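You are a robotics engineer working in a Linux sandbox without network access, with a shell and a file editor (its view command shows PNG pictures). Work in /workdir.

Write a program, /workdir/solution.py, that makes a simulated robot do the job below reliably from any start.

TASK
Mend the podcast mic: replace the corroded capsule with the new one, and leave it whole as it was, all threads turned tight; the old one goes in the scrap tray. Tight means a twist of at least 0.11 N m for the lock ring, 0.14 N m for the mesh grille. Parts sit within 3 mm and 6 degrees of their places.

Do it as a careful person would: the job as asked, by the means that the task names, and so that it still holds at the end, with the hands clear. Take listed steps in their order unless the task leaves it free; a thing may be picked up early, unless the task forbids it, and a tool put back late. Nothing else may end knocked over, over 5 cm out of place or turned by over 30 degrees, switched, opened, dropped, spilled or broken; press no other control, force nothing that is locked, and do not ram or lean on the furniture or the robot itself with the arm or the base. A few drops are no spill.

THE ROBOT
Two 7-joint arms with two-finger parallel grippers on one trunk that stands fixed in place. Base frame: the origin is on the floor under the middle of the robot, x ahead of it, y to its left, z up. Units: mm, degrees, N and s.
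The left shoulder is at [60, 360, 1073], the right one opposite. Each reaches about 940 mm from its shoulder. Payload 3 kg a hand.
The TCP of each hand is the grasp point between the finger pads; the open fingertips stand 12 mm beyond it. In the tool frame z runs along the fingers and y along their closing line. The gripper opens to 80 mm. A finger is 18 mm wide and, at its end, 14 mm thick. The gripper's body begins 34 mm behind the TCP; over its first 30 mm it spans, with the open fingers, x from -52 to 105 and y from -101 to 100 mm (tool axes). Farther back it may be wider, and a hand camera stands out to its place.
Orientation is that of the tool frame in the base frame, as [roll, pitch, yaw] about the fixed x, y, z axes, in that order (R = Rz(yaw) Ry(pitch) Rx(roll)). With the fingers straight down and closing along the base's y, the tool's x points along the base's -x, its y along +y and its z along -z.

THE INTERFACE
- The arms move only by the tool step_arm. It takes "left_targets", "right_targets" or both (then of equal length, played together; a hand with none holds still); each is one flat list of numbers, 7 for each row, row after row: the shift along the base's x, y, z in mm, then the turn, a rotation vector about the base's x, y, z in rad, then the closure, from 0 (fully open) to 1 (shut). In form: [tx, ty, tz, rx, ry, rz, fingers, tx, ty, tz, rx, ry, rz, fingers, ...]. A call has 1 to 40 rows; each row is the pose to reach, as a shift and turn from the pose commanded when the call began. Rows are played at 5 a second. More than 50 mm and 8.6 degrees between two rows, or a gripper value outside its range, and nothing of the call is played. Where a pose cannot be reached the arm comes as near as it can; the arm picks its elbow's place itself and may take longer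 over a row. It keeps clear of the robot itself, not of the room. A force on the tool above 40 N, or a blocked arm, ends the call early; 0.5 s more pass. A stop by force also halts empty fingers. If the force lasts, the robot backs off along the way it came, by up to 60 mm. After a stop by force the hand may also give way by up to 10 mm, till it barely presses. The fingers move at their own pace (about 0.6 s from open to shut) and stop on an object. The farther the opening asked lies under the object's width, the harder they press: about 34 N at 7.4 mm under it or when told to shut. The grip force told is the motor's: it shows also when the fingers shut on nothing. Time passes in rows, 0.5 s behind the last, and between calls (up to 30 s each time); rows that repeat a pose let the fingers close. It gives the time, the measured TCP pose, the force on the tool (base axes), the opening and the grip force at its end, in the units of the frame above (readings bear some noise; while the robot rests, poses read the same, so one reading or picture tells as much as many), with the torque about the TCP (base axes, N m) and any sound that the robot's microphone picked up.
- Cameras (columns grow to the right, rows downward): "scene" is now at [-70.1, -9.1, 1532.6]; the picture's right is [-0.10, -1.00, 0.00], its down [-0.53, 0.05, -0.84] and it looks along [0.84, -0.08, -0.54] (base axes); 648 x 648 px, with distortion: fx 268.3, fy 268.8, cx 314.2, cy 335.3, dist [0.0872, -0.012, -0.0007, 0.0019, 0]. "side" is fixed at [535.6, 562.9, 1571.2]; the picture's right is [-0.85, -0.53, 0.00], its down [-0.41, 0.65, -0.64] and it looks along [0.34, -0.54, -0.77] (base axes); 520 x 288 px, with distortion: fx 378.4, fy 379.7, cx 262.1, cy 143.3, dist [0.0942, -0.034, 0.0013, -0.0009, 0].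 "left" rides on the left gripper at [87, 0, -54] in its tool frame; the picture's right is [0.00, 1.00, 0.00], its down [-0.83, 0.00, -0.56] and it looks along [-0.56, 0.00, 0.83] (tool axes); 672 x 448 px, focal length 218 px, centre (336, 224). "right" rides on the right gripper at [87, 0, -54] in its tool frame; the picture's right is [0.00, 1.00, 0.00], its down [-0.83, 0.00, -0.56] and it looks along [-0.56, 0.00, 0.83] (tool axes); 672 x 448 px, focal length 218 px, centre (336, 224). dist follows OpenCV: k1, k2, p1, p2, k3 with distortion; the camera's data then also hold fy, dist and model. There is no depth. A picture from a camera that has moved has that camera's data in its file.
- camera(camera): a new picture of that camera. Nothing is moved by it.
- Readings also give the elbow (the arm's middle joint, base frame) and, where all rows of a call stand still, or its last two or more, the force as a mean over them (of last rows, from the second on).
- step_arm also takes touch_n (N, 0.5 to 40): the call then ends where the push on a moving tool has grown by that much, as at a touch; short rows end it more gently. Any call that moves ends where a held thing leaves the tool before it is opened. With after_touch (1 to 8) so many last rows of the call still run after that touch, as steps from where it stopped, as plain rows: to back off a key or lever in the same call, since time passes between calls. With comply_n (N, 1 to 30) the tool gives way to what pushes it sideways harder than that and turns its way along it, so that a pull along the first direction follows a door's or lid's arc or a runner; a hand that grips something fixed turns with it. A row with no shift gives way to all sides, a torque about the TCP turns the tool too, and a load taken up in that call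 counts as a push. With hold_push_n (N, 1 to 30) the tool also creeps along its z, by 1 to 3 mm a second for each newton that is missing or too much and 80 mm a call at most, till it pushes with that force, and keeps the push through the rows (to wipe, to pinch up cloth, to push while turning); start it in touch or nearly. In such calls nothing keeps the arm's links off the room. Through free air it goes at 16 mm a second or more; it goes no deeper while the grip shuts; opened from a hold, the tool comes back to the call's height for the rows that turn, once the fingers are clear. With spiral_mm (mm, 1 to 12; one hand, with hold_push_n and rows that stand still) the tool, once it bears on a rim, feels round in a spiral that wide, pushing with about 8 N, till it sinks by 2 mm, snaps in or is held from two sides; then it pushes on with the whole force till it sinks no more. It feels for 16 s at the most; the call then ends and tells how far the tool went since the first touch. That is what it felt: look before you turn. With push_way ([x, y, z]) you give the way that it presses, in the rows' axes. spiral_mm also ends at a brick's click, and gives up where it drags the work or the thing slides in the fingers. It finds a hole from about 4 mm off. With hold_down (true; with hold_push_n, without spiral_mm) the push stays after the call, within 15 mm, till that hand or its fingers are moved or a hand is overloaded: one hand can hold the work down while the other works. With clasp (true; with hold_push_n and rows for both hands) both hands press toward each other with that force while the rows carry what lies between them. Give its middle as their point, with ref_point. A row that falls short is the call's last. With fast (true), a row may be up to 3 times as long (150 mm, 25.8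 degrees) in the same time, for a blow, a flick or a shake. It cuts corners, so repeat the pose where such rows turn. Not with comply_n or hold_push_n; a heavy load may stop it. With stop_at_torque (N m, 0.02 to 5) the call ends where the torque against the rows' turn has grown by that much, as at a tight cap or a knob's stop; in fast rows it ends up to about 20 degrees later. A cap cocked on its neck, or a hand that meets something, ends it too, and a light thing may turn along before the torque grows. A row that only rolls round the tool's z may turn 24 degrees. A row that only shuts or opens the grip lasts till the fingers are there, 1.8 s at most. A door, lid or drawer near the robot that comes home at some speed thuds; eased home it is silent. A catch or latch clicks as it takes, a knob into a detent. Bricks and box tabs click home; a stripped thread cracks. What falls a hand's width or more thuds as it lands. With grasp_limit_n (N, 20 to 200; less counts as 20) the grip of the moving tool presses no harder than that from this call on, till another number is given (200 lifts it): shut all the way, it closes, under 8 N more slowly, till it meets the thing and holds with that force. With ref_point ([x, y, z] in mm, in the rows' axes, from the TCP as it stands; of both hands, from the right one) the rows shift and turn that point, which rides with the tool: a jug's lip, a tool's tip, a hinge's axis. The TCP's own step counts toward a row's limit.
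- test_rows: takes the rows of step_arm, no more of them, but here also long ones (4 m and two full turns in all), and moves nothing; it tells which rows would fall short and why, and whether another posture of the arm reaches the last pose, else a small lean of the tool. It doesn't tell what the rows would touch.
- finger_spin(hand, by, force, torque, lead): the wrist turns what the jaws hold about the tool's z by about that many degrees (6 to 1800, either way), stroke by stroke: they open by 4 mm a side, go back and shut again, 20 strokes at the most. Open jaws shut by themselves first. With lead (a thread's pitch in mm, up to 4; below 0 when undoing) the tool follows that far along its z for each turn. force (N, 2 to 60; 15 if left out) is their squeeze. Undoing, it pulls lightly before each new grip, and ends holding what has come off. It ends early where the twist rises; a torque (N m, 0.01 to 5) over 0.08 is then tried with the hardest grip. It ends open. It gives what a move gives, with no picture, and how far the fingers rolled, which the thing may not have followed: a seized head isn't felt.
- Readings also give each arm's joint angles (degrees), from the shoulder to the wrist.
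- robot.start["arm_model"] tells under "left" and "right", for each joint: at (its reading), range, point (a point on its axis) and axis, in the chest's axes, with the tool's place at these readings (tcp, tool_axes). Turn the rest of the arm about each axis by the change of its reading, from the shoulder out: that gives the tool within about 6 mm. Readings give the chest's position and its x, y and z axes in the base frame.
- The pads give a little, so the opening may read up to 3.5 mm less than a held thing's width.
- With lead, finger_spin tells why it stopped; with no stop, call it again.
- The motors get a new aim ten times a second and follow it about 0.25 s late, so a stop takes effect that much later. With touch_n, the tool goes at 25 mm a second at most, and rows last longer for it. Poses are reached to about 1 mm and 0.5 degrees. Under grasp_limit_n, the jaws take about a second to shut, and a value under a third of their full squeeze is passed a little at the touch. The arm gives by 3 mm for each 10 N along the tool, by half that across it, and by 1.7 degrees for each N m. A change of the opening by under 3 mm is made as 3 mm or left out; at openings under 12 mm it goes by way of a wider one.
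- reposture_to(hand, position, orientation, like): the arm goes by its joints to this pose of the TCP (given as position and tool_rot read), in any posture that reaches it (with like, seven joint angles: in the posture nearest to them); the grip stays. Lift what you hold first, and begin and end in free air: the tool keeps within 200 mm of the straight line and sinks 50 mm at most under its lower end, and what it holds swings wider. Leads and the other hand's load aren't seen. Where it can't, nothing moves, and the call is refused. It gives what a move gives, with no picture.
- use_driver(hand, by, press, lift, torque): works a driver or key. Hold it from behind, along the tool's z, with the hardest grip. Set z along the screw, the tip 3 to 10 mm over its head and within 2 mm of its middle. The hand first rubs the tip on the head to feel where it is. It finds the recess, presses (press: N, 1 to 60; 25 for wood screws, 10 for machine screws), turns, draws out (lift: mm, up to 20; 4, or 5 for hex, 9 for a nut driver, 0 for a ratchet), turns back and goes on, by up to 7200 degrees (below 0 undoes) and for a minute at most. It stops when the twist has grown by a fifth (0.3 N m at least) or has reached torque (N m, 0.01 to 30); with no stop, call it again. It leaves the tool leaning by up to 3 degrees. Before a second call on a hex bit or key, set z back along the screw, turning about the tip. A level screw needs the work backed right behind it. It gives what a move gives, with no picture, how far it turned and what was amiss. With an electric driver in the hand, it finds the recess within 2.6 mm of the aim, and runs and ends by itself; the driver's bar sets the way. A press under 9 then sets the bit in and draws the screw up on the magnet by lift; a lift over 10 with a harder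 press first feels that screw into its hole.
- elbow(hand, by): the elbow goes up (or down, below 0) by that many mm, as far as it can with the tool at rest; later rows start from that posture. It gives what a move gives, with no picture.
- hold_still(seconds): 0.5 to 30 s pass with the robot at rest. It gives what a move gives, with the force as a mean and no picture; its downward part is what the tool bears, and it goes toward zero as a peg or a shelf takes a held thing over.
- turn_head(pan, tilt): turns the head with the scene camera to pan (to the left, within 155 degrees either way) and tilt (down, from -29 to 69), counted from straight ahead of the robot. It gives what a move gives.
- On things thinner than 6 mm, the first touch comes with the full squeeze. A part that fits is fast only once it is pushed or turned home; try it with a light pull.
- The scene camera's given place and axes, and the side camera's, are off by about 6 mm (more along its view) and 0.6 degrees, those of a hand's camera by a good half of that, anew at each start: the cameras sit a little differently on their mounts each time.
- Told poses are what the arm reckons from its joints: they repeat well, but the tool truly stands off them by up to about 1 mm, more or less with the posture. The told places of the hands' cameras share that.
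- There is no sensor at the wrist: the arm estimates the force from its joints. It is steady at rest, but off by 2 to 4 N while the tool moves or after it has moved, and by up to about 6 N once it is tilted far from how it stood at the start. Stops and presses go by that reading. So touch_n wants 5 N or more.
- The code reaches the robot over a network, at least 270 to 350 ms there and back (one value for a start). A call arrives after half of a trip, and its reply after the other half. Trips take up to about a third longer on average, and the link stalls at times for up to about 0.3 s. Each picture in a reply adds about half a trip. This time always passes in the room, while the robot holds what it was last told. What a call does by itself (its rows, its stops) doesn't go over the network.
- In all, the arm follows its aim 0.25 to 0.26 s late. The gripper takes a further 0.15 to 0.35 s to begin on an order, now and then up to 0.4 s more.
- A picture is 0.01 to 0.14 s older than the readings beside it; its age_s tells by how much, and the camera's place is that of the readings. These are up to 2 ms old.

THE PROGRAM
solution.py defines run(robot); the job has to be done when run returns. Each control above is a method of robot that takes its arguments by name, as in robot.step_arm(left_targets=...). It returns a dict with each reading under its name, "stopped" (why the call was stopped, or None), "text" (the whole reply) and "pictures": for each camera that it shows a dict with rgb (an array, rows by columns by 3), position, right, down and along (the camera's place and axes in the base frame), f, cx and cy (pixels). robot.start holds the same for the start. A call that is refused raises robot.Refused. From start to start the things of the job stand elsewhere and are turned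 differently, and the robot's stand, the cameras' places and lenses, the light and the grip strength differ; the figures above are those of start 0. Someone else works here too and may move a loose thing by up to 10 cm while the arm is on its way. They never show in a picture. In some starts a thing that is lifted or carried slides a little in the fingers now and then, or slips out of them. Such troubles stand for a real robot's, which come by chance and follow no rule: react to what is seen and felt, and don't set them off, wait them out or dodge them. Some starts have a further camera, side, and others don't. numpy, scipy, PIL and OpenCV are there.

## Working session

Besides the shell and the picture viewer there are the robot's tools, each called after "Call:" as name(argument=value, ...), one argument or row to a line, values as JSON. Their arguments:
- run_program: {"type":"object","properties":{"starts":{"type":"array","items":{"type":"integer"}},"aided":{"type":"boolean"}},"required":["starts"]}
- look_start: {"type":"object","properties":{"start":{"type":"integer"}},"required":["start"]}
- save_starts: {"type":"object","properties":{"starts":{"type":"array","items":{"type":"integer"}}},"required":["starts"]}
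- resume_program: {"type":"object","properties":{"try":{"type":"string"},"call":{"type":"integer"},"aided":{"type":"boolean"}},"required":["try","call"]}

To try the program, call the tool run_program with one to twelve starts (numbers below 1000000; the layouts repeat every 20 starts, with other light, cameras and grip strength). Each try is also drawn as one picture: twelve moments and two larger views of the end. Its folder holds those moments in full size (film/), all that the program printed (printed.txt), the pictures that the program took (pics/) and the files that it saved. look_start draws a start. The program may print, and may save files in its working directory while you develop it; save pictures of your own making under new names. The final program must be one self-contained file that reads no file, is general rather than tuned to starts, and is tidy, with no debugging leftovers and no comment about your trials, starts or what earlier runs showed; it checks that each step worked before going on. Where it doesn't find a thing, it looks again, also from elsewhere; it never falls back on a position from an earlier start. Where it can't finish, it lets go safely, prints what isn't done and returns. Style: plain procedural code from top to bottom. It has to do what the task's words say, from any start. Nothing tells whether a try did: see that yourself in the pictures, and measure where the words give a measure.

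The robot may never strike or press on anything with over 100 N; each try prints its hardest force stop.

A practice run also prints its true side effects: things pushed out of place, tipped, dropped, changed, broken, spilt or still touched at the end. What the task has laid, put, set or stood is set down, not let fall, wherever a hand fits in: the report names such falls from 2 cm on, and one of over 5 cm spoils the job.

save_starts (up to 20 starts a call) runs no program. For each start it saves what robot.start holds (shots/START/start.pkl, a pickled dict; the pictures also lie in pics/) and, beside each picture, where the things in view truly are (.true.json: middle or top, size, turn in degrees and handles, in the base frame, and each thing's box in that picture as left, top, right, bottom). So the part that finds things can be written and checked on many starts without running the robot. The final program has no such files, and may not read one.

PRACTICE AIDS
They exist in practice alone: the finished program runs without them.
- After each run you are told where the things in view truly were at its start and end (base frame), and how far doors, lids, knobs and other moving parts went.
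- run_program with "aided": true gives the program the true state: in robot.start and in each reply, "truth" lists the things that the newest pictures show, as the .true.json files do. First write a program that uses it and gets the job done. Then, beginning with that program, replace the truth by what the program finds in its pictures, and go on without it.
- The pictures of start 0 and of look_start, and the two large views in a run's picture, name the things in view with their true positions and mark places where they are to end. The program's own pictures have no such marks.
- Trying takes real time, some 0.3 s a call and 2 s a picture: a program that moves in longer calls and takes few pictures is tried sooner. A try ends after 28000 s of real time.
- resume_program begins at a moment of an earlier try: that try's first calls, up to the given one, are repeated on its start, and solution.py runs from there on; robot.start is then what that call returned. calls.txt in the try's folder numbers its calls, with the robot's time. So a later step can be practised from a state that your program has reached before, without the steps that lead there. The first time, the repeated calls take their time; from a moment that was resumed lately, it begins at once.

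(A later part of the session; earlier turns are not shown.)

Call:
run_program(
  starts=[112,113,114,115,116,117,118,119,120,121,122,123],
)

```text
start 112: the program ran to its end; ended at 833 s after 363 calls; force stops 0; side effects: none; picture: runs/061_start112/film.png
truly, at the start (base frame, mm): podcast mic middle [700.0, 104.0, 768.0], turned -77.0 degrees; new capsule middle [838.0, 228.0, 757.0], turned -35.0 degrees; pop liner middle [700.0, 104.0, 816.0], turned -77.0 degrees; lock ring middle [700.0, 104.0, 795.0], turned -77.0 degrees; mesh grille middle [700.0, 104.0, 808.0], turned -77.0 degrees; pod scrap top [810.0, -80.0, 744.0], turned -90.0 degrees; scrap tray middle [810.0, -80.0, 754.0], turned -90.0 degrees; pink keycap middle [700.0, 412.0, 746.0], turned -90.0 degrees; cream keycap middle [675.0, 460.0, 746.0], turned -90.0 degrees; cream keycap middle [750.0, 412.0, 746.0], turned -90.0 degrees; pink keycap middle [725.0, 460.0, 746.0], turned -90.0 degrees
truly, at the end (base frame, mm): podcast mic middle [700.0, 104.0, 768.0], turned -77.0 degrees; new capsule middle [838.0, 228.0, 757.0], turned -35.0 degrees; pop liner middle [645.0, -26.0, 754.0], turned -119.0 degrees; lock ring middle [654.0, -106.0, 747.0], turned -124.0 degrees; mesh grille middle [696.0, 244.0, 770.0], turned -81.0 degrees; corroded capsule middle [810.0, -76.0, 761.0], turned -92.0 degrees; pod scrap top [810.0, -80.0, 744.0], turned -90.0 degrees; cream keycap middle [675.0, 460.0, 746.0], turned -90.0 degrees; black knob middle [670.0, 565.0, 748.0], turned -90.0 degrees; pink keycap middle [700.0, 412.0, 746.0], turned -90.0 degrees; pink keycap middle [725.0, 460.0, 746.0], turned -90.0 degrees; black knob middle [670.0, 620.0, 748.0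], turned -90.0 degrees; cream keycap middle [750.0, 412.0, 746.0], turned -90.0 degrees; cream keycap middle [775.0, 460.0, 746.0], turned -90.0 degrees
Setback: the new capsule could not be gripped
Setback: the new capsule could not be gripped
Setback: the new capsule could not be gripped
Setback: the new capsule could not be gripped
Not done: the new capsule is not fitted; the lock ring is not fitted; the pop liner is not fitted; the mesh grille is not fitted

start 113: the program ran to its end; ended at 977 s after 316 calls; force stops 0; side effects: none; picture: runs/061_start113/film.png
truly, at the start (base frame, mm): podcast mic middle [736.0, -43.0, 768.0], turned -107.0 degrees; new capsule middle [699.0, 155.0, 757.0], turned -11.0 degrees; pop liner middle [736.0, -43.0, 816.0], turned -107.0 degrees; lock ring middle [736.0, -43.0, 795.0], turned -107.0 degrees; mesh grille middle [736.0, -43.0, 808.0], turned -107.0 degrees; pod scrap top [810.0, -180.0, 744.0], turned -90.0 degrees; pink keycap middle [700.0, 312.0, 746.0], turned -90.0 degrees; cream keycap middle [675.0, 360.0, 746.0], turned -90.0 degrees; cream keycap middle [750.0, 312.0, 746.0], turned -90.0 degrees; pink keycap middle [725.0, 360.0, 746.0], turned -90.0 degrees; cream keycap middle [775.0, 360.0, 746.0], turned -90.0 degrees; black knob middle [670.0, 465.0, 748.0], turned -90.0 degrees; cream keycap middle [800.0, 312.0, 746.0], turned -90.0 degrees; teal keycap middle [825.0, 360.0, 746.0], turned -90.0 degrees; black knob middle [670.0, 520.0, 748.0], turned -90.0 degrees; scrap tray middle [810.0, -180.0, 754.0], turned -90.0 degrees
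truly, at the end (base frame, mm): podcast mic middle [730.0, -49.0, 768.0], turned -120.0 degrees; new capsule middle [730.0, -49.0, 803.0], turned -133.0 degrees; pop liner middle [730.0, -48.0, 816.0], turned -112.0 degrees; lock ring middle [730.0, -49.0, 795.0], turned 56.0 degrees; mesh grille middle [730.0, -49.0, 808.0], turned 65.0 degrees; corroded capsule middle [812.0, -179.0, 761.0], turned -120.0 degrees; pod scrap top [810.0, -180.0, 744.0], turned -90.0 degrees; black knob middle [670.0, 465.0, 748.0], turned -90.0 degrees; black knob middle [670.0, 520.0, 748.0], turned -90.0 degrees; cream keycap middle [675.0, 360.0, 746.0], turned -90.0 degrees; pink keycap middle [700.0, 312.0, 746.0], turned -90.0 degrees; pink keycap middle [725.0, 360.0, 746.0], turned -90.0 degrees; cream keycap middle [750.0, 312.0, 746.0], turned -90.0 degrees; keypad base middle [760.0, 565.0, 757.0], turned -90.0 degrees; cream keycap middle [775.0, 360.0, 746.0], turned -90.0 degrees
The mic is mended.

start 114: the program ran to its end; ended at 905 s after 295 calls; force stops 0; side effects: none; picture: runs/061_start114/film.png
truly, at the start (base frame, mm): podcast mic middle [779.0, 139.0, 768.0], turned -99.0 degrees; new capsule middle [736.0, 260.0, 757.0], turned -8.0 degrees; pop liner middle [779.0, 139.0, 816.0], turned -99.0 degrees; lock ring middle [779.0, 139.0, 795.0], turned -99.0 degrees; mesh grille middle [779.0, 139.0, 808.0], turned -99.0 degrees; pod scrap top [810.0, -30.0, 744.0], turned -90.0 degrees; pink keycap middle [700.0, 462.0, 746.0], turned -90.0 degrees; cream keycap middle [675.0, 510.0, 746.0], turned -90.0 degrees; cream keycap middle [750.0, 462.0, 746.0], turned -90.0 degrees; pink keycap middle [725.0, 510.0, 746.0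], turned -90.0 degrees; cream keycap middle [800.0, 462.0, 746.0], turned -90.0 degrees; cream keycap middle [775.0, 510.0, 746.0], turned -90.0 degrees; scrap tray middle [810.0, -30.0, 754.0], turned -90.0 degrees; black knob middle [670.0, 615.0, 748.0], turned -90.0 degrees; teal keycap middle [825.0, 510.0, 746.0], turned -90.0 degrees; black knob middle [670.0, 670.0, 748.0], turned -90.0 degrees
truly, at the end (base frame, mm): podcast mic middle [779.0, 139.0, 768.0], turned -112.0 degrees; new capsule middle [779.0, 139.0, 803.0], turned -44.0 degrees; pop liner middle [779.0, 139.0, 816.0], turned -137.0 degrees; lock ring middle [779.0, 139.0, 795.0], turned -107.0 degrees; mesh grille middle [779.0, 139.0, 808.0], turned -102.0 degrees; corroded capsule middle [810.0, -31.0, 761.0], turned -109.0 degrees; pod scrap top [810.0, -30.0, 744.0], turned -90.0 degrees; cream keycap middle [675.0, 510.0, 746.0], turned -90.0 degrees; pink keycap middle [700.0, 462.0, 746.0], turned -90.0 degrees; black knob middle [670.0, 615.0, 748.0], turned -90.0 degrees; pink keycap middle [725.0, 510.0, 746.0], turned -90.0 degrees; cream keycap middle [750.0, 462.0, 746.0], turned -90.0 degrees; black knob middle [670.0, 670.0, 748.0], turned -90.0 degrees; cream keycap middle [775.0, 510.0, 746.0], turned -90.0 degrees
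Setback: the pop liner is not standing where it was
The mic is mended.

start 115: the program ran to its end; ended at 907 s after 273 calls; force stops 0; side effects: none; picture: runs/061_start115/film.png
truly, at the start (base frame, mm): podcast mic middle [812.0, 205.0, 768.0], turned -125.0 degrees; new capsule middle [708.0, 394.0, 757.0], turned -107.0 degrees; pop liner middle [812.0, 205.0, 816.0], turned -125.0 degrees; lock ring middle [812.0, 205.0, 795.0], turned -125.0 degrees; mesh grille middle [812.0, 205.0, 808.0], turned -125.0 degrees; pod scrap top [860.0, 20.0, 744.0], turned -90.0 degrees; cream keycap middle [725.0, 560.0, 746.0], turned -90.0 degrees; pink keycap middle [750.0, 512.0, 746.0], turned -90.0 degrees; scrap tray middle [860.0, 20.0, 754.0], turned -90.0 degrees
truly, at the end (base frame, mm): podcast mic middle [809.0, 205.0, 768.0], turned -140.0 degrees; new capsule middle [809.0, 205.0, 803.0], turned -166.0 degrees; pop liner middle [810.0, 204.0, 816.0], turned -130.0 degrees; lock ring middle [809.0, 205.0, 795.0], turned -137.0 degrees; mesh grille middle [809.0, 205.0, 808.0], turned -130.0 degrees; corroded capsule middle [862.0, 21.0, 761.0], turned -137.0 degrees; pod scrap top [861.0, 20.0, 744.0], turned -90.0 degrees; cream keycap middle [725.0, 560.0, 746.0], turned -90.0 degrees; pink keycap middle [750.0, 512.0, 746.0], turned -90.0 degrees; pink keycap middle [775.0, 560.0, 746.0], turned -90.0 degrees; black knob middle [720.0, 665.0, 748.0], turned -90.0 degrees
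The mic is mended.

start 116: the program ran to its end; ended at 959 s after 310 calls; force stops 0; side effects: none; picture: runs/061_start116/film.png
truly, at the start (base frame, mm): podcast mic middle [756.0, 69.0, 768.0], turned -78.0 degrees; new capsule middle [855.0, 67.0, 757.0], turned 62.0 degrees; pop liner middle [756.0, 69.0, 816.0], turned -78.0 degrees; lock ring middle [756.0, 69.0, 795.0], turned -78.0 degrees; mesh grille middle [756.0, 69.0, 808.0], turned -78.0 degrees; pod scrap top [810.0, -80.0, 744.0], turned -90.0 degrees; pink keycap middle [700.0, 412.0, 746.0], turned -90.0 degrees; cream keycap middle [675.0, 460.0, 746.0], turned -90.0 degrees; cream keycap middle [750.0, 412.0, 746.0], turned -90.0 degrees; pink keycap middle [725.0, 460.0, 746.0], turned -90.0 degrees; cream keycap middle [800.0, 412.0, 746.0], turned -90.0 degrees; scrap tray middle [810.0, -80.0, 754.0], turned -90.0 degrees; cream keycap middle [775.0, 460.0, 746.0], turned -90.0 degrees
truly, at the end (base frame, mm): podcast mic middle [754.0, 69.0, 768.0], turned -96.0 degrees; new capsule middle [754.0, 69.0, 803.0], turned 72.0 degrees; pop liner middle [754.0, 68.0, 816.0], turned -86.0 degrees; lock ring middle [754.0, 69.0, 795.0], turned -90.0 degrees; mesh grille middle [754.0, 69.0, 808.0], turned -83.0 degrees; corroded capsule middle [809.0, -81.0, 761.0], turned -89.0 degrees; pod scrap top [810.0, -80.0, 744.0], turned -90.0 degrees; cream keycap middle [675.0, 460.0, 746.0], turned -90.0 degrees; black knob middle [670.0, 565.0, 748.0], turned -90.0 degrees; pink keycap middle [700.0, 412.0, 746.0], turned -90.0 degrees; pink keycap middle [725.0, 460.0, 746.0], turned -90.0 degrees; black knob middle [670.0, 620.0, 748.0], turned -90.0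 degrees; cream keycap middle [750.0, 412.0, 746.0], turned -90.0 degrees; cream keycap middle [775.0, 460.0, 746.0], turned -90.0 degrees
The mic is mended.

start 117: the program ran to its end; ended at 925 s after 292 calls; force stops 0; side effects: none; picture: runs/061_start117/film.png
truly, at the start (base frame, mm): podcast mic middle [686.0, 106.0, 768.0], turned -84.0 degrees; new capsule middle [791.0, 111.0, 757.0], turned 54.0 degrees; pop liner middle [686.0, 106.0, 816.0], turned -84.0 degrees; lock ring middle [686.0, 106.0, 795.0], turned -84.0 degrees; mesh grille middle [686.0, 106.0, 808.0], turned -84.0 degrees; pod scrap top [810.0, -80.0, 744.0], turned -90.0 degrees; pink keycap middle [700.0, 412.0, 746.0], turned -90.0 degrees; cream keycap middle [675.0, 460.0, 746.0], turned -90.0 degrees; cream keycap middle [750.0, 412.0, 746.0], turned -90.0 degrees; pink keycap middle [725.0, 460.0, 746.0], turned -90.0 degrees; cream keycap middle [800.0, 412.0, 746.0], turned -90.0 degrees; cream keycap middle [775.0, 460.0, 746.0], turned -90.0 degrees; black knob middle [670.0, 565.0, 748.0], turned -90.0 degrees; teal keycap middle [825.0, 460.0, 746.0], turned -90.0 degrees; scrap tray middle [810.0, -80.0, 754.0], turned -90.0 degrees; black knob middle [670.0, 620.0, 748.0], turned -90.0 degrees
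truly, at the end (base frame, mm): podcast mic middle [686.0, 109.0, 768.0], turned -92.0 degrees; new capsule middle [686.0, 109.0, 803.0], turned 20.0 degrees; pop liner middle [686.0, 110.0, 816.0], turned -107.0 degrees; lock ring middle [686.0, 109.0, 795.0], turned -90.0 degrees; mesh grille middle [686.0, 109.0, 808.0], turned -105.0 degrees; corroded capsule middle [814.0, -84.0, 761.0], turned -93.0 degrees; pod scrap top [810.0, -80.0, 744.0], turned -90.0 degrees; cream keycap middle [675.0, 460.0, 746.0], turned -90.0 degrees; black knob middle [670.0, 565.0, 748.0], turned -90.0 degrees; pink keycap middle [700.0, 412.0, 746.0], turned -90.0 degrees; pink keycap middle [725.0, 460.0, 746.0], turned -90.0 degrees; black knob middle [670.0, 620.0, 748.0], turned -90.0 degrees; cream keycap middle [750.0, 412.0, 746.0], turned -90.0 degrees; cream keycap middle [775.0, 460.0, 746.0], turned -90.0 degrees
The mic is mended.

start 118: the program ran to its end; ended at 908 s after 296 calls; force stops 0; side effects: none; picture: runs/061_start118/film.png
truly, at the start (base frame, mm): podcast mic middle [699.0, 151.0, 768.0], turned -83.0 degrees; new capsule middle [863.0, 270.0, 757.0], turned -52.0 degrees; pop liner middle [699.0, 151.0, 816.0], turned -83.0 degrees; lock ring middle [699.0, 151.0, 795.0], turned -83.0 degrees; mesh grille middle [699.0, 151.0, 808.0], turned -83.0 degrees; pod scrap top [860.0, 20.0, 744.0], turned -90.0 degrees; pink keycap middle [750.0, 512.0, 746.0], turned -90.0 degrees; cream keycap middle [725.0, 560.0, 746.0], turned -90.0 degrees; scrap tray middle [860.0, 20.0, 754.0], turned -90.0 degrees; cream keycap middle [800.0, 512.0, 746.0], turned -90.0 degrees; pink keycap middle [775.0, 560.0, 746.0],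 turned -90.0 degrees
truly, at the end (base frame, mm): podcast mic middle [695.0, 150.0, 768.0], turned -93.0 degrees; new capsule middle [695.0, 150.0, 803.0], turned -106.0 degrees; pop liner middle [695.0, 150.0, 816.0], turned -86.0 degrees; lock ring middle [695.0, 150.0, 795.0], turned -107.0 degrees; mesh grille middle [695.0, 150.0, 808.0], turned -97.0 degrees; corroded capsule middle [859.0, 18.0, 761.0], turned -85.0 degrees; pod scrap top [860.0, 20.0, 744.0], turned -90.0 degrees; cream keycap middle [725.0, 560.0, 746.0], turned -90.0 degrees; pink keycap middle [750.0, 512.0, 746.0], turned -90.0 degrees; pink keycap middle [775.0, 560.0, 746.0], turned -90.0 degrees; black knob middle [720.0, 665.0, 748.0], turned -90.0 degrees
The mic is mended.

start 119: the program ran to its end; ended at 880 s after 272 calls; force stops 0; side effects: none; picture: runs/061_start119/film.png
truly, at the start (base frame, mm): podcast mic middle [801.0, 115.0, 768.0], turned -98.0 degrees; new capsule middle [716.0, 219.0, 757.0], turned -35.0 degrees; pop liner middle [801.0, 115.0, 816.0], turned -98.0 degrees; lock ring middle [801.0, 115.0, 795.0], turned -98.0 degrees; mesh grille middle [801.0, 115.0, 808.0], turned -98.0 degrees; pod scrap top [810.0, -80.0, 744.0], turned -90.0 degrees; scrap tray middle [810.0, -80.0, 754.0], turned -90.0 degrees; pink keycap middle [700.0, 412.0, 746.0], turned -90.0 degrees; cream keycap middle [675.0, 460.0, 746.0], turned -90.0 degrees; cream keycap middle [750.0, 412.0, 746.0], turned -90.0 degrees; pink keycap middle [725.0, 460.0, 746.0], turned -90.0 degrees
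truly, at the end (base frame, mm): podcast mic middle [800.0, 116.0, 768.0], turned -112.0 degrees; new capsule middle [800.0, 116.0, 803.0], turned -71.0 degrees; pop liner middle [800.0, 115.0, 816.0], turned -105.0 degrees; lock ring middle [800.0, 116.0, 795.0], turned -109.0 degrees; mesh grille middle [800.0, 116.0, 808.0], turned -105.0 degrees; corroded capsule middle [811.0, -82.0, 761.0], turned -109.0 degrees; pod scrap top [810.0, -80.0, 744.0], turned -90.0 degrees; cream keycap middle [675.0, 460.0, 746.0], turned -90.0 degrees; black knob middle [670.0, 565.0, 748.0], turned -90.0 degrees; pink keycap middle [700.0, 412.0, 746.0], turned -90.0 degrees; pink keycap middle [725.0, 460.0, 746.0], turned -90.0 degrees; black knob middle [670.0, 620.0, 748.0], turned -90.0 degrees; cream keycap middle [750.0, 412.0, 746.0], turned -90.0 degrees; cream keycap middle [775.0, 460.0, 746.0], turned -90.0 degrees
The mic is mended.

start 120: the program ran to its end; ended at 1279 s after 478 calls; force stops 0; side effects: none; picture: runs/061_start120/film.png
truly, at the start (base frame, mm): podcast mic middle [829.0, 137.0, 768.0], turned -48.0 degrees; new capsule middle [844.0, 271.0, 757.0], turned 54.0 degrees; pop liner middle [829.0, 137.0, 816.0], turned -48.0 degrees; mesh grille middle [829.0, 137.0, 808.0], turned -48.0 degrees; pod scrap top [860.0, -30.0, 744.0], turned -90.0 degrees; cream keycap middle [725.0, 510.0, 746.0], turned -90.0 degrees; pink keycap middle [750.0, 462.0, 746.0], turned -90.0 degrees
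truly, at the end (base frame, mm): podcast mic middle [829.0, 136.0, 768.0], turned -43.0 degrees; new capsule middle [829.0, 136.0, 803.0], turned -34.0 degrees; pop liner middle [829.0, 136.0, 816.0], turned -49.0 degrees; lock ring middle [829.0, 136.0, 795.0], turned -89.0 degrees; mesh grille middle [829.0, 136.0, 808.0], turned -63.0 degrees; corroded capsule middle [861.0, -31.0, 761.0], turned -30.0 degrees; pod scrap top [860.0, -30.0, 744.0], turned -90.0 degrees; cream keycap middle [725.0, 510.0, 746.0], turned -90.0 degrees; pink keycap middle [750.0, 462.0, 746.0], turned -90.0 degrees; pink keycap middle [775.0, 510.0, 746.0], turned -90.0 degrees
Setback: the new capsule is not seen in its place
Setback: the lock ring slipped out of the fingers
Setback: the lock ring is not standing where it was
The mic is mended.

start 121: the program ran to its end; ended at 871 s after 273 calls; force stops 0; side effects: none; picture: runs/061_start121/film.png
truly, at the start (base frame, mm): podcast mic middle [818.0, 183.0, 768.0], turned -114.0 degrees; new capsule middle [661.0, 205.0, 757.0], turned 30.0 degrees; pop liner middle [818.0, 183.0, 816.0], turned -114.0 degrees; mesh grille middle [818.0, 183.0, 808.0], turned -114.0 degrees; pod scrap top [810.0, -30.0, 744.0], turned -90.0 degrees; pink keycap middle [700.0, 462.0, 746.0], turned -90.0 degrees; cream keycap middle [675.0, 510.0, 746.0], turned -90.0 degrees; cream keycap middle [750.0, 462.0, 746.0], turned -90.0 degrees; pink keycap middle [725.0, 510.0, 746.0], turned -90.0 degrees; black knob middle [670.0, 615.0, 748.0], turned -90.0 degrees; cream keycap middle [775.0, 510.0, 746.0], turned -90.0 degrees; cream keycap middle [800.0, 462.0, 746.0], turned -90.0 degrees; teal keycap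 middle [825.0, 510.0, 746.0], turned -90.0 degrees; black knob middle [670.0, 670.0, 748.0], turned -90.0 degrees; scrap tray middle [810.0, -30.0, 754.0], turned -90.0 degrees
truly, at the end (base frame, mm): podcast mic middle [812.0, 175.0, 768.0], turned -122.0 degrees; new capsule middle [812.0, 175.0, 803.0], turned 5.0 degrees; pop liner middle [814.0, 175.0, 816.0], turned -112.0 degrees; lock ring middle [812.0, 175.0, 795.0], turned -128.0 degrees; mesh grille middle [812.0, 175.0, 808.0], turned -118.0 degrees; corroded capsule middle [811.0, -33.0, 761.0], turned -128.0 degrees; pod scrap top [810.0, -30.0, 744.0], turned -90.0 degrees; cream keycap middle [675.0, 510.0, 746.0], turned -90.0 degrees; pink keycap middle [700.0, 462.0, 746.0], turned -90.0 degrees; black knob middle [670.0, 615.0, 748.0], turned -90.0 degrees; pink keycap middle [725.0, 510.0, 746.0], turned -90.0 degrees; cream keycap middle [750.0, 462.0, 746.0], turned -90.0 degrees; black knob middle [670.0, 670.0, 748.0], turned -90.0 degrees; cream keycap middle [775.0, 510.0, 746.0], turned -90.0 degrees
The mic is mended.

start 122: the program ran to its end; ended at 940 s after 309 calls; force stops 0; side effects: none; picture: runs/061_start122/film.png
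truly, at the start (base frame, mm): podcast mic middle [759.0, 85.0, 768.0], turned -73.0 degrees; new capsule middle [884.0, 78.0, 757.0], turned 177.0 degrees; pop liner middle [759.0, 85.0, 816.0], turned -73.0 degrees; lock ring middle [759.0, 85.0, 795.0], turned -73.0 degrees; mesh grille middle [759.0, 85.0, 808.0], turned -73.0 degrees; pod scrap top [810.0, -80.0, 744.0], turned -90.0 degrees; scrap tray middle [810.0, -80.0, 754.0], turned -90.0 degrees; pink keycap middle [700.0, 412.0, 746.0], turned -90.0 degrees; cream keycap middle [675.0, 460.0, 746.0], turned -90.0 degrees
truly, at the end (base frame, mm): podcast mic middle [758.0, 88.0, 768.0], turned -97.0 degrees; new capsule middle [758.0, 88.0, 803.0], turned 147.0 degrees; pop liner middle [758.0, 89.0, 816.0], turned -64.0 degrees; lock ring middle [758.0, 88.0, 795.0], turned -91.0 degrees; mesh grille middle [758.0, 88.0, 808.0], turned -80.0 degrees; corroded capsule middle [812.0, -80.0, 761.0], turned -84.0 degrees; pod scrap top [810.0, -80.0, 744.0], turned -90.0 degrees; cream keycap middle [675.0, 460.0, 746.0], turned -90.0 degrees; black knob middle [670.0, 565.0, 748.0], turned -90.0 degrees; pink keycap middle [700.0, 412.0, 746.0], turned -90.0 degrees; pink keycap middle [725.0, 460.0, 746.0], turned -90.0 degrees; black knob middle [670.0, 620.0, 748.0], turned -90.0 degrees; cream keycap middle [750.0, 412.0, 746.0], turned -90.0 degrees; cream keycap middle [775.0, 460.0, 746.0], turned -90.0 degrees
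The mic is mended.

start 123: the program ran to its end; ended at 1156 s after 380 calls; force stops 0; side effects: none; picture: runs/061_start123/film.png
truly, at the start (base frame, mm): podcast mic middle [678.0, 38.0, 768.0], turned -70.0 degrees; new capsule middle [760.0, 182.0, 757.0], turned 155.0 degrees; pop liner middle [678.0, 38.0, 816.0], turned -70.0 degrees; lock ring middle [678.0, 38.0, 795.0], turned -70.0 degrees; mesh grille middle [678.0, 38.0, 808.0], turned -70.0 degrees; pod scrap top [810.0, -130.0, 744.0], turned -90.0 degrees; pink keycap middle [700.0, 362.0, 746.0], turned -90.0 degrees; cream keycap middle [675.0, 410.0, 746.0], turned -90.0 degrees; cream keycap middle [750.0, 362.0, 746.0], turned -90.0 degrees; pink keycap middle [725.0, 410.0, 746.0], turned -90.0 degrees; cream keycap middle [800.0, 362.0, 746.0], turned -90.0 degrees; cream keycap middle [775.0, 410.0, 746.0], turned -90.0 degrees; black knob middle [670.0, 515.0, 748.0], turned -90.0 degrees; teal keycap middle [825.0, 410.0, 746.0], turned -90.0 degrees; scrap tray middle [810.0, -130.0, 754.0], turned -90.0 degrees; black knob middle [670.0, 570.0, 748.0], turned -90.0 degrees
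truly, at the end (base frame, mm): podcast mic middle [677.0, 38.0, 768.0], turned -79.0 degrees; new capsule middle [677.0, 39.0, 803.0], turned 139.0 degrees; pop liner middle [677.0, 40.0, 816.0], turned -68.0 degrees; lock ring middle [677.0, 38.0, 795.0], turned -83.0 degrees; mesh grille middle [677.0, 38.0, 808.0], turned 92.0 degrees; corroded capsule middle [812.0, -135.0, 761.0], turned -84.0 degrees; pod scrap top [811.0, -132.0, 744.0], turned -89.0 degrees; cream keycap middle [675.0, 410.0, 746.0], turned -90.0 degrees; black knob middle [670.0, 515.0, 748.0], turned -90.0 degrees; black knob middle [670.0, 570.0, 748.0], turned -90.0 degrees; pink keycap middle [700.0, 362.0, 746.0], turned -90.0 degrees; pink keycap middle [725.0, 410.0, 746.0], turned -90.0 degrees; cream keycap middle [750.0, 362.0, 746.0], turned -90.0 degrees; cream keycap middle [775.0, 410.0, 746.0], turned -90.0 degrees
Setback: the new capsule is not standing where it was
Setback: the mesh grille slipped out of the fingers
The mic is mended.
```

```bash
cd /workdir && ls && ls runs | tail -15 && cat runs/061_start112/printed.txt && wc -l src/*.py && cat runs/061_start112/calls.txt | tail -80
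```

```text
L
LL
__pycache__
chk.py
dev.sh
drop.sh
e1.py
e2.py
ed50.py
ed51.py
ed52.py
ed53.py
ev.py
exp.sh
final.sh
final_052.py
final_061.py
held.pkl
lib.py
mk.sh
mont.py
pics
probe.py
probe_lib.py
rs.py
runs
shotlib.py
shots
solution.py
src
src_v1
src_v2
start0
sub.py
summ.py
survey.pkl
t1.py
t10.py
t11.py
t12.py
t13.py
t14.py
t15.py
t16.py
t17.py
t18.py
t19.py
t2.py
t20.py
t21.py
t22.py
t23.py
t24.py
t25.py
t26.py
t27.py
t28.py
t29.py
t3.py
t30.py
t31.py
t4.py
t5.py
t6.py
t7.py
t8.py
t9.py
v.py
vt.py
060_start73
060_start75
060_start79
061_start112
061_start113
061_start114
061_start115
061_start116
061_start117
061_start118
061_start119
061_start120
061_start121
061_start122
061_start123
Setback: the new capsule could not be gripped
Setback: the new capsule could not be gripped
Setback: the new capsule could not be gripped
Setback: the new capsule could not be gripped
Not done: the new capsule is not fitted; the lock ring is not fitted; the pop liner is not fitted; the mesh grille is not fitted
   25 src/a_head.py
   49 src/a_parts.py
  175 src/b_move.py
  360 src/c_see.py
  274 src/d_plan.py
  556 src/e_job.py
   20 src/x1.py
   26 src/x_collect.py
   12 src/x_exp.py
   30 src/x_turns.py
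   19 src/y_drop.py
   14 src/y_far.py
   71 src/z_dev.py
 1631 total
284 716.0 s camera
285 717.4 s step_arm
286 719.4 s step_arm
287 719.7 s camera
288 721.2 s step_arm
289 722.3 s step_arm
290 723.3 s step_arm
291 723.6 s camera
292 724.9 s step_arm
293 725.2 s camera
294 726.7 s step_arm
295 728.7 s step_arm
296 729.0 s camera
297 730.5 s step_arm
298 731.5 s step_arm
299 732.5 s step_arm
300 732.9 s camera
301 734.1 s step_arm
302 734.4 s camera
303 735.8 s step_arm
304 737.9 s step_arm
305 738.2 s camera
306 739.9 s step_arm
307 741.7 s step_arm
308 744.2 s step_arm
309 744.5 s camera
310 748.0 s step_arm
311 748.3 s camera
312 751.8 s step_arm
313 752.1 s camera
314 755.6 s step_arm
315 755.9 s camera
316 766.2 s step_arm
317 766.5 s camera
318 770.0 s step_arm
319 770.3 s camera
320 773.8 s step_arm
321 774.1 s camera
322 777.6 s step_arm
323 777.9 s camera
324 785.2 s step_arm
325 787.2 s step_arm
326 787.5 s camera
327 788.8 s step_arm
328 789.1 s camera
329 790.5 s step_arm
330 792.6 s step_arm
331 792.9 s camera
332 794.4 s step_arm
333 795.4 s step_arm
334 796.4 s step_arm
335 796.7 s camera
336 798.0 s step_arm
337 798.4 s camera
338 799.6 s step_arm
339 801.6 s step_arm
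340 802.0 s camera
341 803.5 s step_arm
342 804.5 s step_arm
343 805.5 s step_arm
344 805.9 s camera
345 807.1 s step_arm
346 807.5 s camera
347 808.8 s step_arm
348 810.8 s step_arm
349 811.2 s camera
350 812.9 s step_arm
351 813.9 s step_arm
352 815.0 s step_arm
353 815.3 s camera
354 816.5 s step_arm
355 816.9 s camera
356 818.3 s step_arm
357 820.5 s step_arm
358 820.8 s camera
359 822.7 s step_arm
360 823.7 s step_arm
361 825.4 s step_arm
362 830.4 s step_arm
363 833.3 s step_arm
```

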